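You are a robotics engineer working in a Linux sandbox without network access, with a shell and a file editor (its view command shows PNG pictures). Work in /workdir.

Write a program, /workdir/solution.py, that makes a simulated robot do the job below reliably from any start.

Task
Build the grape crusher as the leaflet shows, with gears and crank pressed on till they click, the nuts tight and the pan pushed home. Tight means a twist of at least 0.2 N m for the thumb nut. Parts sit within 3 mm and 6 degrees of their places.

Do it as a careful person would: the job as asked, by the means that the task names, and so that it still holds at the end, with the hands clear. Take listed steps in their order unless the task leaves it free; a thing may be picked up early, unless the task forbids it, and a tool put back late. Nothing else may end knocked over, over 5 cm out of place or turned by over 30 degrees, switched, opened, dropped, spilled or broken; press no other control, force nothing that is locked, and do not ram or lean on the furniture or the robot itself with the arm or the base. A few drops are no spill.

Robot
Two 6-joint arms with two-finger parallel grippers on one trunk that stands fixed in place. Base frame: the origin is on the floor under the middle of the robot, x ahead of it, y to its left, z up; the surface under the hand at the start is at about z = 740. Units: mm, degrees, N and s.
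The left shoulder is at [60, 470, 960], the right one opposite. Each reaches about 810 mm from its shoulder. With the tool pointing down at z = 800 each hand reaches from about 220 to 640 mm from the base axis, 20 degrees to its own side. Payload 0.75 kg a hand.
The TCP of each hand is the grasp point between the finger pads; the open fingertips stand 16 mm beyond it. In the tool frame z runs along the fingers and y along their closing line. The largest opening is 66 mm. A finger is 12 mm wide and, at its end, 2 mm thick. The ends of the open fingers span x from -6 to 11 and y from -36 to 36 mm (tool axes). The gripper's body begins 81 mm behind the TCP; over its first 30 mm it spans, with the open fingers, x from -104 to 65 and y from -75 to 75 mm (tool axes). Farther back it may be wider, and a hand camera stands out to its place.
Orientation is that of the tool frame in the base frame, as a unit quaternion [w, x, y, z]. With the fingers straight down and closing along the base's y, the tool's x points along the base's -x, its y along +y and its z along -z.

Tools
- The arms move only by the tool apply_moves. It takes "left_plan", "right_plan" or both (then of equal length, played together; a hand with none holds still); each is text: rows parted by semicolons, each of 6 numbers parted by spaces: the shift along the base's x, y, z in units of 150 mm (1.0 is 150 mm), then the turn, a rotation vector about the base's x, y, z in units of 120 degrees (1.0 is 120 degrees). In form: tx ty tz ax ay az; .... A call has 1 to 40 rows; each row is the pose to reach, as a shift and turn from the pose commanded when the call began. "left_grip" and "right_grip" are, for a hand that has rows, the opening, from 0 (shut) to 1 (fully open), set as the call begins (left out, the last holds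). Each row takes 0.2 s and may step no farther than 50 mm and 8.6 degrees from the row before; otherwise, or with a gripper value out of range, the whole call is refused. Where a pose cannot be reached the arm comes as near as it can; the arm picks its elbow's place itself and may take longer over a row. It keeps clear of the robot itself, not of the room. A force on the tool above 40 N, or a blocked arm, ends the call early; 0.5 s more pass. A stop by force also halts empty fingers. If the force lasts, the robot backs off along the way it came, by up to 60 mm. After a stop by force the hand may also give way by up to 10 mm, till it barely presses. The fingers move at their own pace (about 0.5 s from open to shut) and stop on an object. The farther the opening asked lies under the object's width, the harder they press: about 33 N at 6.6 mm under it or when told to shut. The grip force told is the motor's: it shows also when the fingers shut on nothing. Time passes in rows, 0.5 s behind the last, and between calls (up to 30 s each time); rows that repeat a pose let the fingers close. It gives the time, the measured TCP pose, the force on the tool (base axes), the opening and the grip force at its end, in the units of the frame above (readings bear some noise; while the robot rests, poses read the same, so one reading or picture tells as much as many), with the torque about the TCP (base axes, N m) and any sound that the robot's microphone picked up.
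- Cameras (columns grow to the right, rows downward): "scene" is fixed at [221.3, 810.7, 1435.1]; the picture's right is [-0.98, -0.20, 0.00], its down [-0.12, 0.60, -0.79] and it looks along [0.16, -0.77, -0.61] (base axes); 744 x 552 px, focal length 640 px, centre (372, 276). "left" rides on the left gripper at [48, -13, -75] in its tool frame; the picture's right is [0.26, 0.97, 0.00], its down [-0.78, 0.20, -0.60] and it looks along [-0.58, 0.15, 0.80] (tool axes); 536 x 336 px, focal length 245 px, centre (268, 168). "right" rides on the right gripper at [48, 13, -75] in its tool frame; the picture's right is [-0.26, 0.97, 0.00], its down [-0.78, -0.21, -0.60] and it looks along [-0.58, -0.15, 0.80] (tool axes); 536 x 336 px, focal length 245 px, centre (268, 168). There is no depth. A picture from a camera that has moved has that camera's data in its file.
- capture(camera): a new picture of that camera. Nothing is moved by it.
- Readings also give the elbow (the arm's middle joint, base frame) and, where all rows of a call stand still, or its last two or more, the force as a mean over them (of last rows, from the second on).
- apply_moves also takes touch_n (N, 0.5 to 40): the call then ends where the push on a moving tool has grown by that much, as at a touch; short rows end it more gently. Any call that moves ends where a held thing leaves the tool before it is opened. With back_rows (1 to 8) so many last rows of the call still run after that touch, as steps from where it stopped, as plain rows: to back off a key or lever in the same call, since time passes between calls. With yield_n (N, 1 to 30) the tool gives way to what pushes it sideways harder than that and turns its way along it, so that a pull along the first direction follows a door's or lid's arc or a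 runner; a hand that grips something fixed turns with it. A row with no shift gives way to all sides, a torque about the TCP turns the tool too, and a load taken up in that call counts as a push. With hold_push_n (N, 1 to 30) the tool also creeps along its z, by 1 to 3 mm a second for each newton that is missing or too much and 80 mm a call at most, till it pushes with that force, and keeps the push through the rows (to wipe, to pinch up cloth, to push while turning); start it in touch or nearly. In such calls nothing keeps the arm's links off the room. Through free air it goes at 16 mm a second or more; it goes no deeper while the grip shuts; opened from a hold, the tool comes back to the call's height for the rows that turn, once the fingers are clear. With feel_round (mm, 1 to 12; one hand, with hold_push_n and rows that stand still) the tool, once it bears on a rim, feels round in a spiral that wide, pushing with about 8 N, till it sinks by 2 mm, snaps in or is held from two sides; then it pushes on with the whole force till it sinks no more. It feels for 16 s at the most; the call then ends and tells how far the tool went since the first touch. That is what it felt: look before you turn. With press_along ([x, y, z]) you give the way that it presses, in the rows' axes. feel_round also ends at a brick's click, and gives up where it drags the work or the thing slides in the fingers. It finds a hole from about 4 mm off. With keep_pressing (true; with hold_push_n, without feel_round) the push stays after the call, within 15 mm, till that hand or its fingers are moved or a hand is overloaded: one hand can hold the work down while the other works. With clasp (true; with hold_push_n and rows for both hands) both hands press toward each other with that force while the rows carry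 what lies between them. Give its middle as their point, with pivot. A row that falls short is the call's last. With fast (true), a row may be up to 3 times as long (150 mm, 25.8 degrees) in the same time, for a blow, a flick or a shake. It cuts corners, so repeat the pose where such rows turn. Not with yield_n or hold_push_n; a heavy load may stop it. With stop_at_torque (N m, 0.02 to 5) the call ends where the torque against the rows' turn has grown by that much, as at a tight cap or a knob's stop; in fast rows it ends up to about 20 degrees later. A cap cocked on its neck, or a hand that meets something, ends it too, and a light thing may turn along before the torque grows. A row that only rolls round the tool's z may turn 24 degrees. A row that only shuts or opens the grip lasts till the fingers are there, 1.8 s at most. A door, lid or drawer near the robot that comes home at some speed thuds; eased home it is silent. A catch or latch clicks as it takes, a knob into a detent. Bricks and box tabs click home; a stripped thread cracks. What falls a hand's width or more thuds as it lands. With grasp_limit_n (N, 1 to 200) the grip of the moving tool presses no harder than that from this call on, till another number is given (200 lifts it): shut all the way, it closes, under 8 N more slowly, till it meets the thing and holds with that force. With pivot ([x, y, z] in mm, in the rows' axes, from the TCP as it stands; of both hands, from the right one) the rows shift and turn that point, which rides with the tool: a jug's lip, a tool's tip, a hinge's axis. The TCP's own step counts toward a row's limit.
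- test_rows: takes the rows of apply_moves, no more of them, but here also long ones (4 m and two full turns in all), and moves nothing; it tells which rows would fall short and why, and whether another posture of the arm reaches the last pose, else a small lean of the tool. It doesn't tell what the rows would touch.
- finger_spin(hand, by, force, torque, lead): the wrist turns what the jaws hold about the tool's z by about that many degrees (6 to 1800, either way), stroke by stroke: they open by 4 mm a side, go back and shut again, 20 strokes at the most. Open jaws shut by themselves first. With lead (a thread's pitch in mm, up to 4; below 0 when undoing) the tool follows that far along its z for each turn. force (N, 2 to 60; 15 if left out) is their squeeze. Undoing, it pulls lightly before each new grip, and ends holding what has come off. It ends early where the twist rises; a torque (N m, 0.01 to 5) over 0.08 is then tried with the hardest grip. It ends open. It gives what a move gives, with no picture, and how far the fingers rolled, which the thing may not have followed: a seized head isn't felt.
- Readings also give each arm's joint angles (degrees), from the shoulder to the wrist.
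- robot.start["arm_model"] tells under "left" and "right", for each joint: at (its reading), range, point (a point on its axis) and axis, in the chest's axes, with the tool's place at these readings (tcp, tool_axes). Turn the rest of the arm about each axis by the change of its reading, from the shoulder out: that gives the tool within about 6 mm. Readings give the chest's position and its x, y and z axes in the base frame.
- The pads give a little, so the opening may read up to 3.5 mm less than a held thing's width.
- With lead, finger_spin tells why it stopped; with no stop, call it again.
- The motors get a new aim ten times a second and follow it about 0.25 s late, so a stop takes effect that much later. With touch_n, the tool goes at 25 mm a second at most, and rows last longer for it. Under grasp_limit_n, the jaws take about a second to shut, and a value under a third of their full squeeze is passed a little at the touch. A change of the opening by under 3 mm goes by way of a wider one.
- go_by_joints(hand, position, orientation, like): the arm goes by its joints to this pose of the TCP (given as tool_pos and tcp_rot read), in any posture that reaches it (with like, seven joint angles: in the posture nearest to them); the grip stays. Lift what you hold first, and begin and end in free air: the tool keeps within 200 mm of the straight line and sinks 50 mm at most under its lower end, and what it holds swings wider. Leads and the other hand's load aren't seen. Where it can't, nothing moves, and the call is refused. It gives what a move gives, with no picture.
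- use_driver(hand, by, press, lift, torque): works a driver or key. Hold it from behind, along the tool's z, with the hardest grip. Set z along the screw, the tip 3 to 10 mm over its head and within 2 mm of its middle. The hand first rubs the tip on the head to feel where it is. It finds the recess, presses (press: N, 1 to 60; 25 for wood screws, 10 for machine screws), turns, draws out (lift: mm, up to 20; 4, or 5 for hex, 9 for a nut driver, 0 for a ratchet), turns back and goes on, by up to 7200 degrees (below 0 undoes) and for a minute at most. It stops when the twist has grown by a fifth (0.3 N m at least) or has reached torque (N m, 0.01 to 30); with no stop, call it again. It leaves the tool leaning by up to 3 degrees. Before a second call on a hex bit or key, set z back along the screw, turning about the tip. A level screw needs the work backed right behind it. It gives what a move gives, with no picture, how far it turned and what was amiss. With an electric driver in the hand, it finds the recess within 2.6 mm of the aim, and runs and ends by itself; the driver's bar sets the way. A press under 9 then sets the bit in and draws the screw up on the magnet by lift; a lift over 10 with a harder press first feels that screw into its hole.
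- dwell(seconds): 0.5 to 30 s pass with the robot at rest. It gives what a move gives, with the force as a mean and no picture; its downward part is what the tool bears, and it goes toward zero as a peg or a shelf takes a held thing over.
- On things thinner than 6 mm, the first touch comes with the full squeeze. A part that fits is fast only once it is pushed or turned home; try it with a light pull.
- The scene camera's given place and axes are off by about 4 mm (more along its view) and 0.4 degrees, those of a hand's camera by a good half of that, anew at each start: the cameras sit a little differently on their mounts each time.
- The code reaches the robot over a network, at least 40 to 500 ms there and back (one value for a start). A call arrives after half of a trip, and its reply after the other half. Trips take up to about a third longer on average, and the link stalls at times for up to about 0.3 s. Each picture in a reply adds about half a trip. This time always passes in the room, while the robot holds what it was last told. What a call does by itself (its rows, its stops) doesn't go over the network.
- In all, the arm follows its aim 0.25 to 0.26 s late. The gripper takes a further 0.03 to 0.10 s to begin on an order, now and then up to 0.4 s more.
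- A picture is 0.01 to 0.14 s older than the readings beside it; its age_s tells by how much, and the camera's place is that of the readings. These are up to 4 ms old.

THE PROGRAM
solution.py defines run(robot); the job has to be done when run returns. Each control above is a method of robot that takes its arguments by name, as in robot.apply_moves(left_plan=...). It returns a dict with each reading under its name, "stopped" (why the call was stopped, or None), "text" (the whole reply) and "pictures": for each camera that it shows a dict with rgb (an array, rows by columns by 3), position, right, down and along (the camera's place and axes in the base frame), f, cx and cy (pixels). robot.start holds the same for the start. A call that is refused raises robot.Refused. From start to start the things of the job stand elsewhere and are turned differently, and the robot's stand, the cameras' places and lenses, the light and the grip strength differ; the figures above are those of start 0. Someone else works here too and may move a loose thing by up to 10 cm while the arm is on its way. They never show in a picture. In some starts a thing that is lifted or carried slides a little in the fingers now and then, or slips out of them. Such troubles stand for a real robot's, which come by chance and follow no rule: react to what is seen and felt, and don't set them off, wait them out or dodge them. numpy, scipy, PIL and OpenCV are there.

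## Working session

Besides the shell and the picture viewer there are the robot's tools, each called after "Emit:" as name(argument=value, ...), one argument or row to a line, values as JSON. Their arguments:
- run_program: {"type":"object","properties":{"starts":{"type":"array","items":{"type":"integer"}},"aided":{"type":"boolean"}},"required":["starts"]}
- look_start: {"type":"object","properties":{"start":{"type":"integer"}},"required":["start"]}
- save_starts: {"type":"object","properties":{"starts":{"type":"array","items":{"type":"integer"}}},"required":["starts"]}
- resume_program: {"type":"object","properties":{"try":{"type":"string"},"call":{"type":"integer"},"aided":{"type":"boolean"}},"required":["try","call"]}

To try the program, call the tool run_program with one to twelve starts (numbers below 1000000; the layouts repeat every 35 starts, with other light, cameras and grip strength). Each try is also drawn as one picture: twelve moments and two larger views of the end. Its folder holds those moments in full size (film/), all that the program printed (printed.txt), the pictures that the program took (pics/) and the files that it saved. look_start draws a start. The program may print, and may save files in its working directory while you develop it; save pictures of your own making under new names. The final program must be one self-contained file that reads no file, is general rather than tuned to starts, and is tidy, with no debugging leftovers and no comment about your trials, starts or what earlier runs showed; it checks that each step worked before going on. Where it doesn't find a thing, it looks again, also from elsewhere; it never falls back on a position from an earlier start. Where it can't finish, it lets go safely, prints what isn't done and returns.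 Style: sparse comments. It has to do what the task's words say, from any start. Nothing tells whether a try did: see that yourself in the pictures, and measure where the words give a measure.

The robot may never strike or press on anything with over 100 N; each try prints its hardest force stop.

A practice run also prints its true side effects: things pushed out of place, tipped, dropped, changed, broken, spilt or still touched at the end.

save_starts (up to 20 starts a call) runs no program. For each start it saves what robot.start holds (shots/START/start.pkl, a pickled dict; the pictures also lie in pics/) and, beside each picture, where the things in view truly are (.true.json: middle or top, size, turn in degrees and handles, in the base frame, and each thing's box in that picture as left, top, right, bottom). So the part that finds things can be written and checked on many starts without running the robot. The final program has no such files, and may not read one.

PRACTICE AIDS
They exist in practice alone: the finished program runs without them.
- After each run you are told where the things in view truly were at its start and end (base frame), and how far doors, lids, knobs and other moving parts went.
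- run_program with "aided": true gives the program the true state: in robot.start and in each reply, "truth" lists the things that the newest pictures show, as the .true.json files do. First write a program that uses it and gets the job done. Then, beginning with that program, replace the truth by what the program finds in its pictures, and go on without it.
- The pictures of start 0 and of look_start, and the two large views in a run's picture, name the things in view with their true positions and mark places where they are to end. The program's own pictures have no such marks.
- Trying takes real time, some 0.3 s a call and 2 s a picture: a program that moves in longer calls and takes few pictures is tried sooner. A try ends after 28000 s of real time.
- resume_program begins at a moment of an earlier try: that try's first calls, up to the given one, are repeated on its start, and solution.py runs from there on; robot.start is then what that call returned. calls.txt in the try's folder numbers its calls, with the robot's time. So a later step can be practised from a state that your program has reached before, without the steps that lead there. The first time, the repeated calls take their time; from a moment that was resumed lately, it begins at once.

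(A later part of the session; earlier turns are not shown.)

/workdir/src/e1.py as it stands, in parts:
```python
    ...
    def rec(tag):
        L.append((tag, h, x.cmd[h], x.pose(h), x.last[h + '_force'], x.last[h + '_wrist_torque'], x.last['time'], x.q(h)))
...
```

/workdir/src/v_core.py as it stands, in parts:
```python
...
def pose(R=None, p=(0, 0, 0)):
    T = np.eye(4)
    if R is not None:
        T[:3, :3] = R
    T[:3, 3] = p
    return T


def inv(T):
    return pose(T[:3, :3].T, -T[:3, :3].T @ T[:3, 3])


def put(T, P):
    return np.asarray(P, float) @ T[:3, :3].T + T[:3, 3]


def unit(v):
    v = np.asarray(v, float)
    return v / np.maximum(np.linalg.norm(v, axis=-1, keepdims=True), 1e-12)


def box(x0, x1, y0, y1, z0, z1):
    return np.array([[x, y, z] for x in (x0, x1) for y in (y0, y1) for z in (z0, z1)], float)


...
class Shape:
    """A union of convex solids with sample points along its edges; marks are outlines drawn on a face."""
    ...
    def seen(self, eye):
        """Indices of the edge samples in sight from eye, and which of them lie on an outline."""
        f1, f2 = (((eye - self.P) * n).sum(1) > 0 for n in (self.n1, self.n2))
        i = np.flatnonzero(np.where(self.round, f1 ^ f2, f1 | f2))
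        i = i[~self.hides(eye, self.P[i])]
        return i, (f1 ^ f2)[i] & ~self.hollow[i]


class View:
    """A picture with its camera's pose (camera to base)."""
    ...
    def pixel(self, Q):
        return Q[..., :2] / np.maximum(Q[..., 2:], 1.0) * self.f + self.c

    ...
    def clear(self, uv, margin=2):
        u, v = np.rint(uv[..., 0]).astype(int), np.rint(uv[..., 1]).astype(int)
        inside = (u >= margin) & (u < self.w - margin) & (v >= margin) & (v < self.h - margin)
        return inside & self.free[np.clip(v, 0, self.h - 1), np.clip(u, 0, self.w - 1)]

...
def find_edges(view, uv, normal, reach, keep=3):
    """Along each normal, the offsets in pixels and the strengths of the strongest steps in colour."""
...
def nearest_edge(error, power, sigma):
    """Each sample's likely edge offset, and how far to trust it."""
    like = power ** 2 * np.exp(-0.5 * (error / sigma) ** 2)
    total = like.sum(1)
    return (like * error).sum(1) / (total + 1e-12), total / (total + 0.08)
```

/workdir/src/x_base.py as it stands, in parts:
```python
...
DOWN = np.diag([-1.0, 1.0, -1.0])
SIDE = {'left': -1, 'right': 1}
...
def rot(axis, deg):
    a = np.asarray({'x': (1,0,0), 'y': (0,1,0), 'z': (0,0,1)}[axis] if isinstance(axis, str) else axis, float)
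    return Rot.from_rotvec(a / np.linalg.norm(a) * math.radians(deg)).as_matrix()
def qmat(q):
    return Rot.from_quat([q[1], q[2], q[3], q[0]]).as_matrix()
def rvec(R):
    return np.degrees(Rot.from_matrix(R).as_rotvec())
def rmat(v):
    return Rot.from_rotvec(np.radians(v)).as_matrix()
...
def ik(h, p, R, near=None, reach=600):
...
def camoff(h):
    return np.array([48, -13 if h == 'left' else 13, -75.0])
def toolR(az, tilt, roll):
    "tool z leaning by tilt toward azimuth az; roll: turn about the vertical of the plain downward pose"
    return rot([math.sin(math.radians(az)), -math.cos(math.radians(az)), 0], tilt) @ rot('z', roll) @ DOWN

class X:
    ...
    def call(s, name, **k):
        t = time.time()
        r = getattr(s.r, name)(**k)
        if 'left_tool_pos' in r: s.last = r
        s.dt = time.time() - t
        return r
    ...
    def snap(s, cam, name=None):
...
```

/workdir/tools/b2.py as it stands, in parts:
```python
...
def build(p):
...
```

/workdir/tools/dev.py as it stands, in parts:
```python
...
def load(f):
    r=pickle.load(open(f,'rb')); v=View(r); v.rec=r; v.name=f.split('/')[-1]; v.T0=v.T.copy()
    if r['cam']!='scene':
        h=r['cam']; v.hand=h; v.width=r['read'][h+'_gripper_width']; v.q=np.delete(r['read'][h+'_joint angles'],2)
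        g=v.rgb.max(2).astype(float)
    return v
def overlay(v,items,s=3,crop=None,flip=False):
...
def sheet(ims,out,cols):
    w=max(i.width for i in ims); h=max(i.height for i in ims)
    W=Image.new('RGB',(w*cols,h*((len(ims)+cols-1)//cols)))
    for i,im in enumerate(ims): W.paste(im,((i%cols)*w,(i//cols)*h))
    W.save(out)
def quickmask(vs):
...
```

View /workdir/v/a.png

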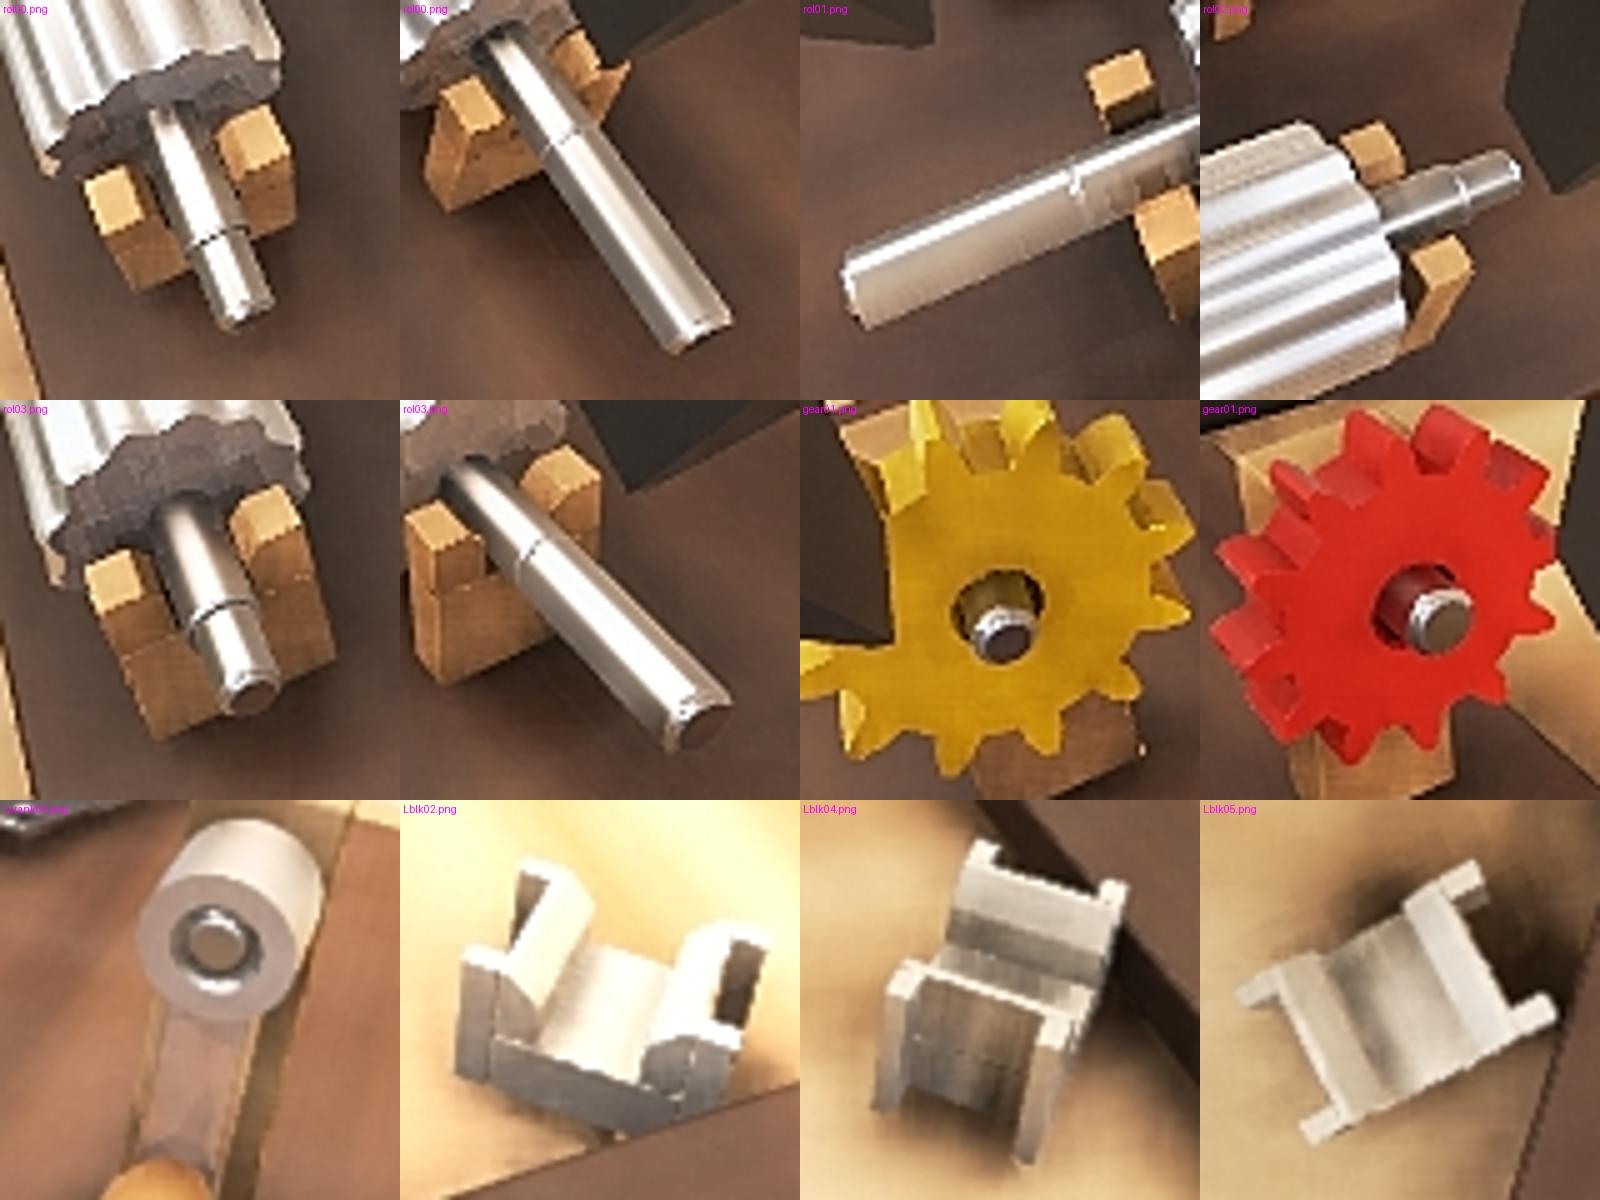

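```bash
cd /workdir && cat > tools/c1.py <<'E'
exec(open('/workdir/tools/dev.py').read())
ims=[]
for k in ('100','050','000'):
    v=load(f'runs/007_start2/g{k}.pkl'); a=(np.clip(v.rgb/255.*2.2,0,1)**.8*255).astype(np.uint8)
    ims.append(Image.fromarray(a).resize((536*9//5,336*9//5),Image.BICUBIC))
A=[]
for n in range(35):
    s=pickle.load(open(f'shots/{n}/start.pkl','rb')); A.append(s['pictures']['right']['rgb'])
    if n<3: print(s['pictures']['right']['f'],s['pictures']['left']['f'],s['right_gripper_width'],s['chest position'])
a=np.median(np.array(A),0); a=(np.clip(a/255.*2.2,0,1)**.8*255).astype(np.uint8)
ims.append(Image.fromarray(a).resize((536*9//5,336*9//5),Image.BICUBIC))
sheet(ims,'v/a.png',2)
E
python tools/c1.py; python tools/b5.py | head -13
```

```text
245.2 245.2 66.2 [-0.2, -0.2, 960.1]
245.2 245.2 65.7 [-0.1, 0.1, 960.0]
245.2 245.2 65.8 [0.0, 0.1, 960.1]
[[ -0.26  -0.77  -0.58  47.92]
 [  0.97  -0.21  -0.15  12.74]
 [ -0.    -0.6    0.8  -75.61]
 [  0.     0.     0.     1.  ]]
A (array([ 9.31,  1.49, 14.12]), np.float64(1.6241167127114977))
B (array([-2.24,  1.06, 18.18]), np.float64(1.5106256915614722))
A' (array([ 7.51,  1.93, 17.64]), np.float64(0.6764139788280943))
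hole tip (array([ 1.24, -0.71, -0.09]), np.float64(0.7491494052525525))
hole tip' (array([ 2.13,  2.91, -1.17]), np.float64(0.368757009158287))
hole corner (array([ 18.7 ,  -5.43, -53.22]), np.float64(1.3034027385276659))
hole kink (array([  9.55,  -4.32, -41.76]), np.float64(2.3005615784270788))
lug corner (array([ 19.66,   9.15, -57.93]), np.float64(5.552894081072623))
lug corner2 (array([ 24.07,  24.53, -60.5 ]), np.float64(3.213287362868556))
```

View /workdir/v/a.png

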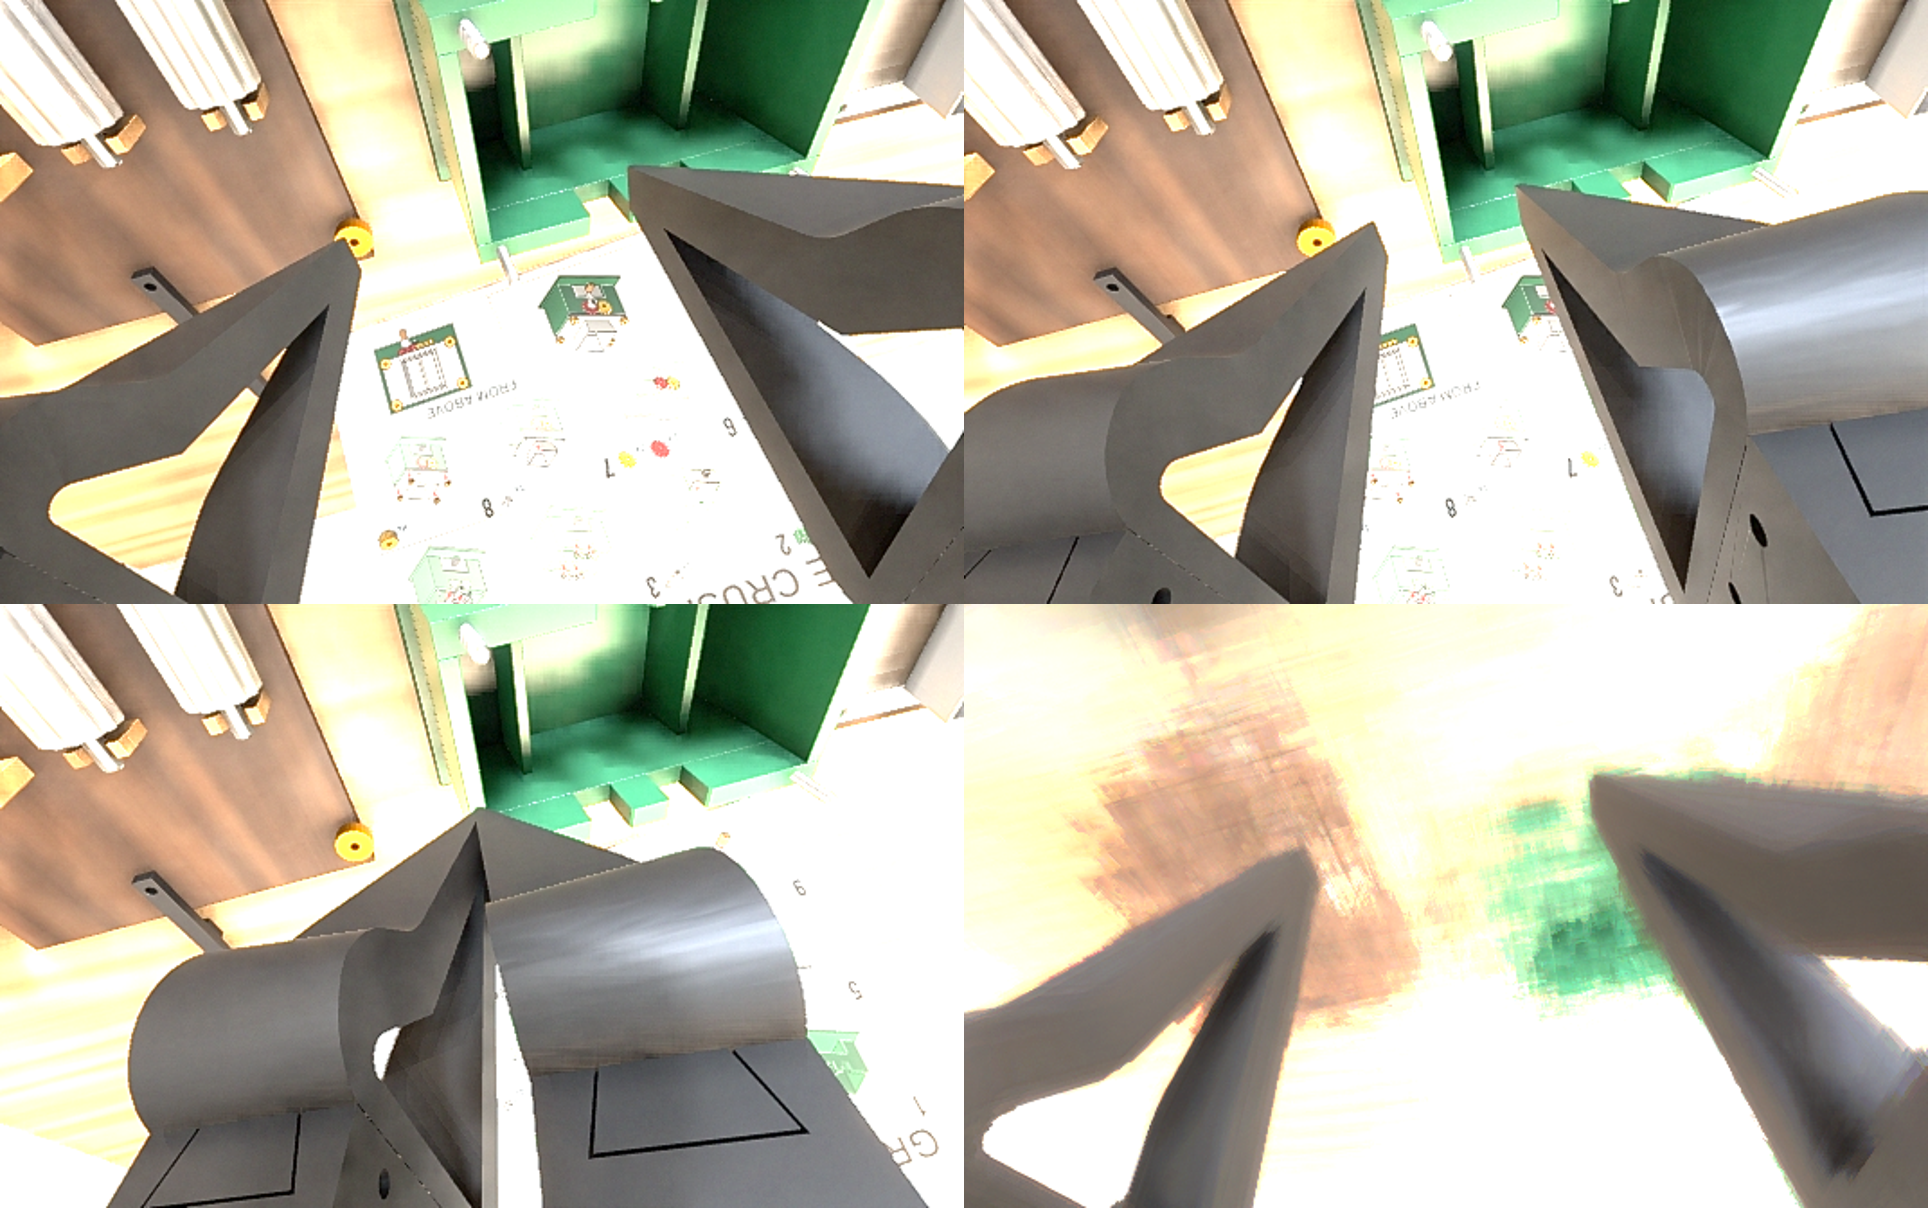

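```bash
cd /workdir && cat > src/e2.py <<'E'

def run(robot):
    x = X(robot)
    x.rep = lambda *a: None
    def gbj(h, p, R):
        Q = Rot.from_matrix(R).as_quat()
        x.call('go_by_joints', hand=h, position=[float(v) for v in p], orientation=[Q[3], Q[0], Q[1], Q[2]]); x.cmd[h] = (np.array(p, float), R)
    P = np.array([400, -120, 960.])
    gbj('right', P, DOWN)
    off = camoff('left')
    for tag, dist, tz in (('n', 190, 30), ('f', 270, 70)):
        R = toolR(-90, 50, -90); d = R @ (-off / np.linalg.norm(off))
        p = P + [0, 0, tz] - d * dist - R @ off
        print(d, p, ik('left', p, R))
        gbj('left', p, R)
        for a in ((0, 45, 90, 135, 180, -45, -90) if tag == 'n' else (-90, 0, 90, 180)):
            try:
                gbj('right', P, rot('z', a) @ DOWN)
            except robot.Refused as e:
                print(a, e); continue
            x.call('dwell', seconds=0.5)
            x.snap('left', '%s%04d' % (tag, a))
E
cat src/x_base.py src/e2.py > solution.py; python - <<'E'
exec(open('/workdir/src/x_base.py').read())
P = np.array([400, -120, 960.]); off = camoff('left')
for tilt in (50,):
  for roll in (-90,):
    for dist,tz in ((190,30),(270,70)):
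        R = toolR(-90, tilt, roll); d = R @ (-off / np.linalg.norm(off))
        p = P + [0, 0, tz] - d * dist - R @ off
        print(d,p,ik('left',p,R))
E
```

```text
[ 0.14446228 -0.98131158 -0.127115  ] [ 385.55216672  -21.85793738 1002.7129124 ] [ 46.12962581  24.6462136   80.10342191  47.82231963  45.75708859
 -69.3115493 ]
[ 0.14446228 -0.98131158 -0.127115  ] [ 373.99518429   56.6469894  1052.88211234] [ 39.64165215  10.62981298  91.36451335  48.2126479   52.29217233
 -72.19299889]
```

```bash
cd /workdir && sed -i "s/(('n', 190, 30), ('f', 270, 70))/(('n', 235, 30), ('f', 300, 90))/" src/e2.py && cat src/x_base.py src/e2.py > solution.py
```

```text
(no output)
```

Emit:
run_program(
  starts=[0],
)

```text
start 0: the program ran to its end; ended at 41 s after 36 calls; force stops 0; side effects: none; picture: runs/009_start0/film.png
truly, at the start (base frame, mm): mash pan middle [348.0, 315.0, 773.0], turned 81.0 degrees; bearing block middle [623.0, 59.0, 748.0], turned 89.0 degrees; bearing block middle [349.0, -38.0, 748.0], turned 29.0 degrees; bearing block middle [442.0, 83.0, 748.0], turned -59.0 degrees; bearing block middle [472.0, 389.0, 748.0], turned -45.0 degrees; short shaft roller middle [434.0, -255.0, 776.0], turned -86.0 degrees; long shaft roller middle [428.0, -326.0, 776.0], turned -86.0 degrees; clamp bar middle [443.0, -521.0, 749.0], turned 176.0 degrees; clamp bar middle [664.0, -437.0, 747.0], turned -94.0 degrees; hopper middle [601.0, 258.0, 775.0], turned -15.0 degrees; gear middle [490.0, -388.0, 795.0], turned -86.0 degrees; gear middle [494.0, -452.0, 795.0], turned -86.0 degrees; crank middle [366.0, 153.0, 798.0], turned -90.0 degrees; thumb nut middle [304.0, -232.0, 748.0], turned -22.0 degrees; thumb nut middle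 [560.0, -285.0, 759.0], turned -61.0 degrees; thumb nut middle [315.0, -414.0, 748.0], turned 32.0 degrees
truly, at the end (base frame, mm): mash pan middle [348.0, 315.0, 773.0], turned 81.0 degrees; bearing block middle [623.0, 59.0, 748.0], turned 89.0 degrees; bearing block middle [349.0, -38.0, 748.0], turned 29.0 degrees; bearing block middle [442.0, 83.0, 748.0], turned -59.0 degrees; bearing block middle [472.0, 389.0, 748.0], turned -45.0 degrees; short shaft roller middle [434.0, -255.0, 776.0], turned -86.0 degrees; long shaft roller middle [428.0, -326.0, 776.0], turned -86.0 degrees; clamp bar middle [443.0, -521.0, 749.0], turned 176.0 degrees; clamp bar middle [664.0, -437.0, 747.0], turned -94.0 degrees; hopper middle [601.0, 258.0, 775.0], turned -15.0 degrees; gear middle [490.0, -388.0, 795.0], turned -86.0 degrees; crank middle [366.0, 153.0, 798.0], turned -90.0 degrees; thumb nut middle [304.0, -232.0, 748.0], turned -22.0 degrees; thumb nut middle [560.0, -285.0, 759.0], turned -61.0 degrees; thumb nut middle [315.0, -414.0, 748.0], turned 32.0 degrees; thumb nut middle [554.0, -347.0, 759.0], turned 27.0 degrees
[ 0.14446228 -0.98131158 -0.127115  ] [ 379.05136411   22.30108393 1008.43308737] [ 42.70755498  17.6661174   89.92237756  51.00618651  46.40772864
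 -75.27353477]
snap n0000 1.47
snap n0045 0.94
snap n0090 1.22
snap n0135 0.91
snap n0180 1.26
snap n-045 1.33
snap n-090 0.93
[ 0.14446228 -0.98131158 -0.127115  ] [ 369.66131588   86.08633695 1076.69556232] [ 36.68695479   5.77612234  93.27316952  47.50501924  56.42201679
 -71.90526963]
snap f-090 0.81
snap f0000 1.0
snap f0090 0.79
snap f0180 0.99
```

```bash
cd /workdir && cat > tools/c1.py <<'E'
exec(open('/workdir/tools/dev.py').read())
ims=[]
for k in ('n-090','n-045','n0000','n0045','n0090','n0180','f-090','f0000','f0090'):
    v=load(f'runs/009_start0/{k}.pkl'); a=(np.clip(v.rgb/255.*1.8,0,1)**.8*255).astype(np.uint8)
    ims.append(Image.fromarray(a).rotate(180).crop((130,0,420,260)).resize((580,520),Image.BICUBIC))
sheet(ims,'v/a.png',3)
E
python tools/c1.py
```

```text
(no output)
```

View /workdir/v/a.png

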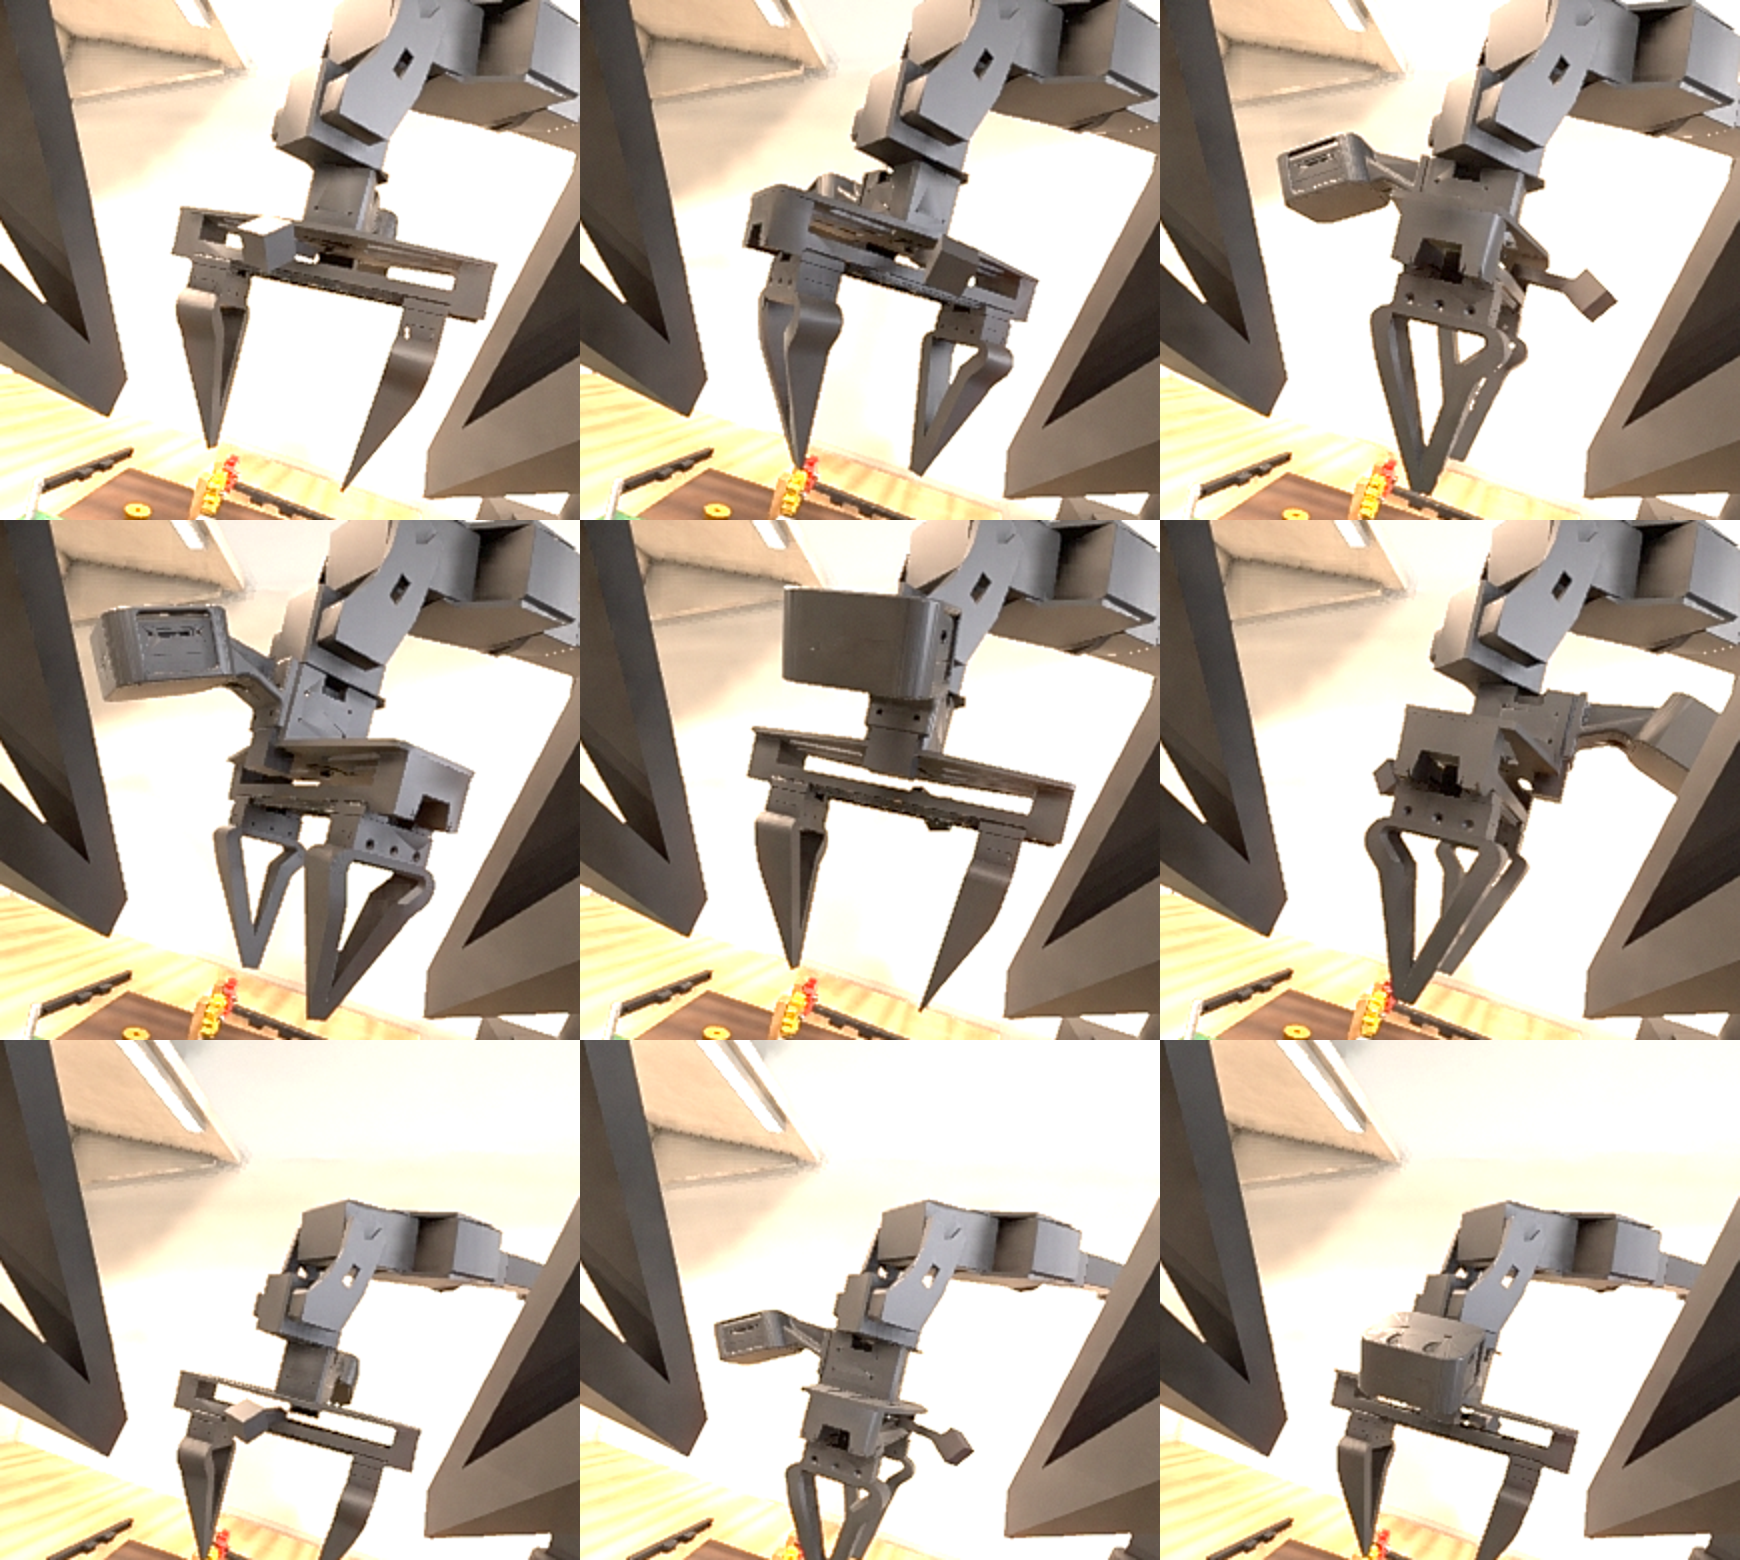

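```bash
cd /workdir && cat >> tools/dev.py <<'E'
def prism(poly,axis,a0,a1):
    return np.array([np.insert(np.array(q,float),axis,a) for q in poly for a in (a0,a1)])
def multifit(build,P0,obs,Ts,sched,fixed=(),step=3,pw=.3,prior=None,outline=False,verbose=True,cw=(.05,.02)):
    "build(p)->{key:(solids,marks)}; obs: (view,group,L,key); object = Ts[group]@L. prior: per group (T0, weights6)"
    ks=[k for k in P0 if k not in fixed]; p=dict(P0); Ts=[T.copy() for T in Ts]
    for sg in sched:
        B=build(p); SH={k:Shape(so,step,mk) for k,(so,mk) in B.items()}
        def pts(x):
            q=dict(p); q.update(zip(ks,x)); out={}
            for k,(so,mk) in build(q).items():
                V=np.vstack(list(so)+[m for m,_ in mk]); sh=SH[k]; out[k]=V[sh.a]*(1-sh.t)+V[sh.b]*sh.t
            return out
        x0=np.array([p[k] for k in ks],float); P=pts(x0); Pd=[pts(x0+.01*e) for e in np.eye(len(ks))]
        N=len(ks)+6*len(Ts); H=np.zeros((N,N)); g=np.zeros(N); rs=[]
        for v,j,L,key in obs:
            sh=SH[key]; C=inv(v.T)@Ts[j]; CL=C@L; i,o=sh.seen(inv(CL)[:3,3])
            if outline: i=i[o]
            Q=put(CL,sh.P[i]); uv=v.pixel(Q); tg=v.pixel(put(CL,sh.P[i]+.1*sh.T[i]))-uv
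            ok=v.clear(uv)&(np.linalg.norm(tg,axis=1)>.02)&(Q[:,2]>8); i,uv,tg=i[ok],uv[ok],unit(tg[ok])
            if not len(i): rs.append(0); continue
            n=tg[:,::-1]*[1,-1]; at,pw_=find_edges(v,uv,n,max(3,round(2.5*sg)))
            e,w=nearest_edge(at,pw_,sg); tu=uv+n*e[:,None]; rs.append(w.mean()); w=np.sqrt(w)/sg*getattr(v,'weight',1)
            f=lambda P,C=CL:((v.pixel(put(C,P))-tu)*n).sum(1)*w
            r=f(P[key][i]); J=np.zeros((len(i),len(ks)+6))
            for k in range(len(ks)): J[:,k]=(f(Pd[k][key][i])-r)/.01
            for k in range(6):
                e=np.eye(6)[k]*.01; J[:,len(ks)+k]=(f(P[key][i],C@pose(rmat(e[:3]),e[3:])@L)-r)/.01
            ix=np.r_[np.arange(len(ks)),len(ks)+6*j+np.arange(6)]
            H[np.ix_(ix,ix)]+=J.T@J; g[ix]+=J.T@r
        D=np.r_[np.full(len(ks),pw**2*(1 if sg<3.5 else 30)),np.tile(np.repeat(cw,3),len(Ts))]
        H+=np.diag(D)
        for j,pr in enumerate(prior or []):
            if pr is None: continue
            T0,W,M=pr
            f=lambda T:(lambda E:np.r_[rvec(E[:3,:3]),E[:3,3]]*W)(inv(M)@inv(T0)@T@M)
            r=f(Ts[j]); J=np.array([(f(Ts[j]@pose(rmat(e[:3]),e[3:]))-r)/.01 for e in np.eye(6)*.01]).T
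            s=slice(len(ks)+6*j,len(ks)+6*j+6); H[s,s]+=J.T@J; g[s]+=J.T@r
        dx=-np.linalg.solve(H,g)
        for k,d_ in zip(ks,dx): p[k]+=d_
        for j in range(len(Ts)):
            e=dx[len(ks)+6*j:][:6]; Ts[j]=Ts[j]@pose(rmat(e[:3]),e[3:])
    if verbose: print({k:round(float(v),2) for k,v in p.items()},np.array(rs)[:24],np.mean(rs))
    return p,Ts
def nominal_cam(h):
    s=SIDE[h]; a=unit([-48,-13*s,66.]); return a
def bright(v,g=1.8):
    import copy; w=copy.copy(v); w.rgb=(np.clip(v.rgb/255.*g,0,1)**.8*255).astype(np.uint8); return w
E
cat > tools/c2.py <<'E'
exec(open('/workdir/tools/dev.py').read())
for h in SIDE:
    M=[]
    for n in range(35):
        s=pickle.load(open(f'shots/{n}/start.pkl','rb')); v=View(s['pictures'][h]); Tt=pose(qmat(s[h+'_tcp_rot']),s[h+'_tool_pos']); M.append(inv(Tt)@v.T)
    M=np.array(M); np.set_printoptions(precision=4); print(M.mean(0)); print(M.std(0)[:3])
print(s['arm_model']['right'])
E
python tools/c2.py
```

```text
[[  0.2563  -0.7755  -0.5771  47.8094]
 [  0.9666   0.2058   0.1526 -12.7518]
 [  0.0004  -0.5969   0.8023 -74.9775]
 [  0.       0.       0.       1.    ]]
[[0.0009 0.0007 0.0009 0.5447]
 [0.0002 0.0012 0.0007 0.4809]
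 [0.0011 0.0009 0.0007 0.1482]]
[[ -0.2562  -0.7757  -0.5768  47.6533]
 [  0.9666  -0.2057  -0.1528  12.6081]
 [ -0.0001  -0.5967   0.8025 -75.7115]
 [  0.       0.       0.       1.    ]]
[[0.0011 0.0007 0.0008 0.204 ]
 [0.0003 0.0011 0.0013 0.2734]
 [0.0013 0.0008 0.0006 0.1582]]
{'at': [29.74, 0.76, 0.0, 93.75, 0.08, 86.69, 29.59], 'range': [[-175.0, 175.0], [-104.0, 70.0], [0.0, 0.0], [2.0, 178.0], [-175.0, 175.0], [-105.0, 126.0], [-175.0, 175.0]], 'point': [[60.0, -470.0, -48.0], [60.0, -470.0, 0.0], [60.0, -470.0, 0.0], [115.2, -438.5, 299.2], [288.3, -339.6, 283.5], [374.9, -290.2, 275.6], [372.9, -291.1, 170.9]], 'axis': [[0.0, 0.0, 1.0], [-0.496, 0.8683, 0.0], [0.0, 0.0, 0.0], [-0.496, 0.8683, 0.0], [0.8656, 0.4945, -0.0786], [-0.4959, 0.8684, 0.0013], [-0.0188, -0.0092, -0.9998]], 'slides': [False, False, False, False, False, False, False], 'tcp': [371.2, -292.0, 75.9], 'tool_axes': [[-0.9998, -0.0016, 0.018], [-0.0017, 1.0, -0.0092], [-0.018, -0.0092, -0.9998]]}
```

```bash
cd /workdir && cat > tools/c3.py <<'E'
exec(open('/workdir/tools/dev.py').read())
import glob
def build(p):
    g=lambda s:[p[k] for k in s.split()]
    xa,xb,zt,t,y0,sl,ka,kb,zk,yo,lx,lz,lr,mx,mr,mz=g('xa xb zt t y0 sl ka kb zk yo lx lz lr mx mr mz')
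    yi=lambda z:y0+sl*(zt-z)/70
    def sec(z): return [(x,y,z) for x in (xa+ka*(zt-z)/70,xb-kb*(zt-z)/70) for y in (yi(z),yo)]
    tip=[(x,y,zt) for x in (xa,xb) for y in (y0,y0+t)]
    blade=np.array(tip+sec(zk)+sec(-54))
    a=np.radians(np.arange(0,360,30)+15)
    lug=np.array([(lx+lr*np.cos(b),y,lz+lr*np.sin(b)) for b in a for y in (yi(lz+lr*np.sin(b)),yo)])
    root=box(p['rx0'],p['rx1'],p['ry0'],yo,-81,-54)
    return {'f':([blade,lug,root],[]),'b':([box(p['bx0'],p['bx1'],-p['by'],p['by'],p['bz0'],p['bz1'])],[])}
P0=dict(xa=8,xb=-3,zt=16,t=2,y0=0,sl=3,ka=13,kb=22,zk=-40,yo=25,lx=20,lz=-53,lr=7,mx=0,mr=0,mz=0,rx0=-20,rx1=20,ry0=4,bx0=-22,bx1=18,by=75,bz0=-105,bz1=-81)
def Ls(w): return [pose(None,[0,w/2,0]),pose(np.diag([1,-1,1.]),[0,-w/2,0])]
obs=[];Ts=[];prior=[];V=[]
def nomM(h):
    s=SIDE[h]; U,_,Vt=np.linalg.svd(np.array([[-.2563*s,-.7756,-.577],[.9666,-.2057*s,-.1527*s],[0,-.5968,.8024]])); return pose(U@Vt,[47.75,12.7*s,-75.3])
def add(v,h,w,new=True):
    v.T=nomM(h); v.width=w; V.append((v,len(Ts)-(0 if new else 1)))
    if new: Ts.append(np.eye(4)); prior.append((np.eye(4),np.array([4,4,4,.45,.45,.4])*3,v.T))
    for L in Ls(w): obs.append((v,len(Ts)-1,L,'f'))
for n in (1,2,3,4):
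    for k in ('100','075','050','025','000'):
        v=load(f'runs/007_start{n}/g{k}.pkl'); add(v,'right',v.width,k=='100')
for n in range(35):
    s=pickle.load(open(f'shots/{n}/start.pkl','rb'))
    for h in SIDE: add(View(s['pictures'][h]),h,s[h+'_gripper_width'])
O=[]
for f in sorted(glob.glob('runs/009_start0/*.pkl')):
    v=load(f); O.append(v); r=v.rec['read']; v.Tt=pose(qmat(r['right_tcp_rot']),r['right_tool_pos'])
if __name__=='__main__':
    B=build(P0); sf=Shape(B['f'][0],3); sb=Shape(B['b'][0],3)
    ims=[overlay(bright(v),[(sf,L) for L in Ls(v.width)],2) for v,_ in (V[5],V[7])]
    sheet(ims,'v/a.png',2)
    ims=[overlay(bright(v),[(sf,v.Tt@L) for L in Ls(66)]+[(sb,v.Tt)],3,(130,60,400,300),True) for v in (O[5],O[6])]
    sheet(ims,'v/b.png',2)
E
python tools/c3.py; python -c "
from PIL import Image
a=Image.open('/workdir/v/a.png');b=Image.open('/workdir/v/b.png');a=a.resize((1620,508));W=Image.new('RGB',(1620,508+720));W.paste(a,(0,0));W.paste(b,(0,508));W.save('/workdir/v/a.png')"
```

```text
(no output)
```

View /workdir/v/a.png

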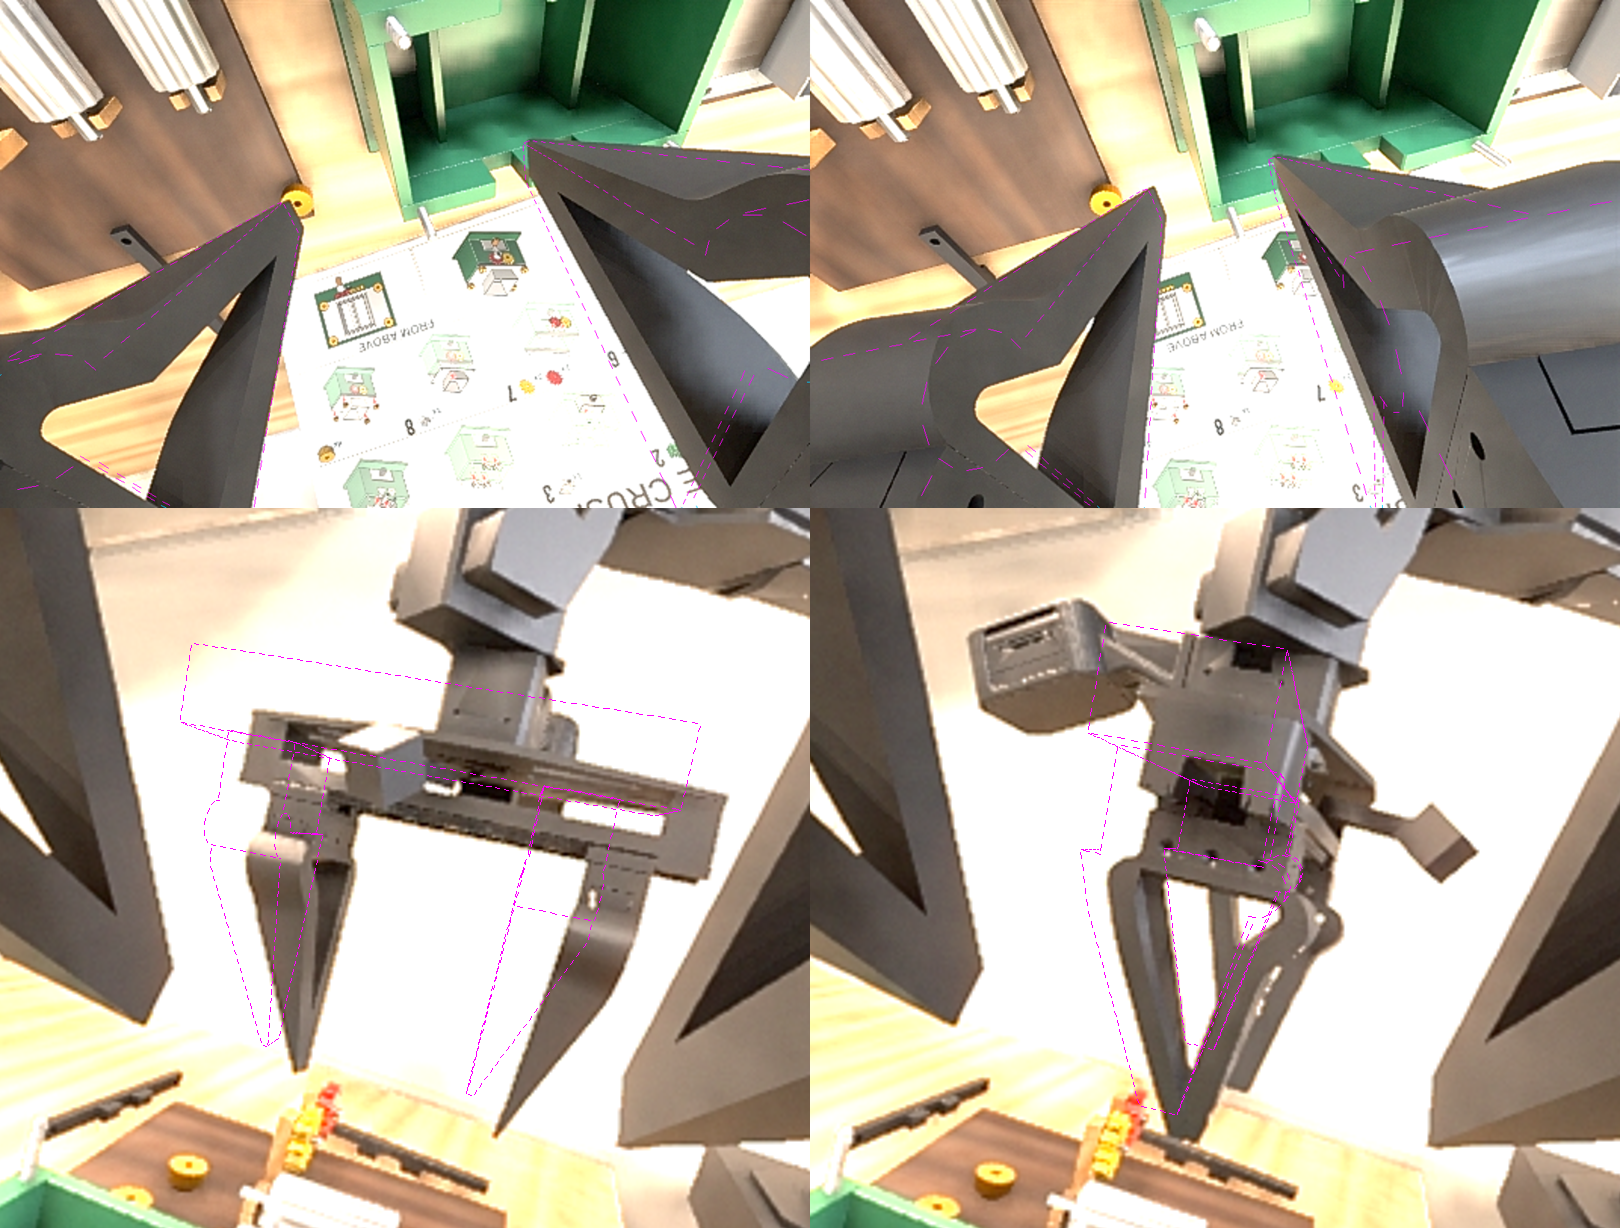

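```bash
cd /workdir && cat > tools/c4.py <<'E'
__name__='x'; exec(open('/workdir/tools/c3.py').read())
quickmask(O)
P0.update(sl=5,yo=22,kb=21,bz1=-68,bz0=-90,by=70,bx0=-18,bx1=16,lx=22,lr=7)
p,Ts=multifit(build,P0,obs,Ts,(8,6,5,4,3,2,1.5,1,1),fixed='mx mr mz bx0 bx1 by bz0 bz1 rx0'.split(),step=2,prior=prior,outline=True)
n0=len(Ts)
for v in O:
    sh=v.T[:3,:3]@[-10.5,-9,0]
    Ts.append(pose(None,sh)@v.Tt); prior.append(None); v.weight=1.5
    for L in Ls(66.2): obs.append((v,len(Ts)-1,L,'f'))
    obs.append((v,len(Ts)-1,np.eye(4),'b'))
p,Ts=multifit(build,p,obs,Ts,(5,4,3,3,2,2,1.5,1,1,.8,.7,.7),fixed='mx mr mz'.split(),step=2,prior=prior,outline=True)
B=build(p); sf=Shape(B['f'][0],3); sb=Shape(B['b'][0],3)
E=np.array([np.r_[rvec(e[:3,:3]),e[:3,3]] for e in (inv(pr[2])@T@pr[2] for T,pr in zip(Ts[:n0],prior))]); print(E.mean(0),E.std(0)); print(E[:6])
pickle.dump((p,Ts),open('v/finger.pkl','wb'))
ims=[overlay(bright(v),[(sf,Ts[j]@L) for L in Ls(v.width)],2).resize((810,508)) for v,j in (V[5],V[8])]
ims+=[overlay(bright(O[j]),[(sf,Ts[n0+j]@L) for L in Ls(66)]+[(sb,Ts[n0+j])],3,(130,100,400,290),True) for j in (5,6)]
sheet(ims,'v/a.png',2)
E
time python tools/c4.py
```

```text
{'xa': 8.28, 'xb': -1.46, 'zt': 15.79, 't': 1.62, 'y0': -0.21, 'sl': 6.6, 'ka': 14.39, 'kb': 24.14, 'zk': -36.73, 'yo': 23.59, 'lx': 19.87, 'lz': -50.83, 'lr': 8.53, 'mx': 0.0, 'mr': 0.0, 'mz': 0.0, 'rx0': -20.0, 'rx1': 20.02, 'ry0': 4.47, 'bx0': -18.0, 'bx1': 16.0, 'by': 70.0, 'bz0': -90.0, 'bz1': -68.0} [0.65 0.71 0.6  0.7  0.62 0.65 0.62 0.64 0.49 0.27 0.64 0.67 0.7  0.69 0.71 0.71 0.62 0.66 0.65 0.42 0.63 0.77 0.63 0.77] 0.6618355219822472
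{'xa': 8.41, 'xb': -1.53, 'zt': 15.63, 't': 1.47, 'y0': -0.19, 'sl': 6.81, 'ka': 14.47, 'kb': 24.68, 'zk': -40.71, 'yo': 24.88, 'lx': 19.46, 'lz': -50.29, 'lr': 8.46, 'mx': 0.0, 'mr': 0.0, 'mz': 0.0, 'rx0': -19.22, 'rx1': 20.64, 'ry0': 6.41, 'bx0': -16.94, 'bx1': 18.01, 'by': 72.8, 'bz0': -92.59, 'bz1': -75.35} [0.73 0.7  0.6  0.69 0.62 0.63 0.58 0.65 0.51 0.21 0.59 0.73 0.7  0.76 0.67 0.78 0.54 0.69 0.6  0.28 0.64 0.75 0.62 0.75] 0.676514566756676
[-0.01  0.    0.01 -0.08  0.36 -0.65] [0.08 0.11 0.14 1.21 1.34 1.78]
[[ 0.03  0.42 -0.1  -0.65  0.53 -3.42]
 [-0.18  0.47 -0.17  0.65 -0.66 -0.35]
 [-0.02  0.15 -0.11  0.49  2.99 -0.04]
 [-0.09  0.31 -0.33 -2.66  0.17  0.2 ]
 [ 0.13  0.12  0.09  1.09 -2.02 -0.47]
 [ 0.04 -0.06 -0.11 -2.77  1.09  0.98]]
real	0m7.421s
user	0m7.354s
sys	0m0.256s
```

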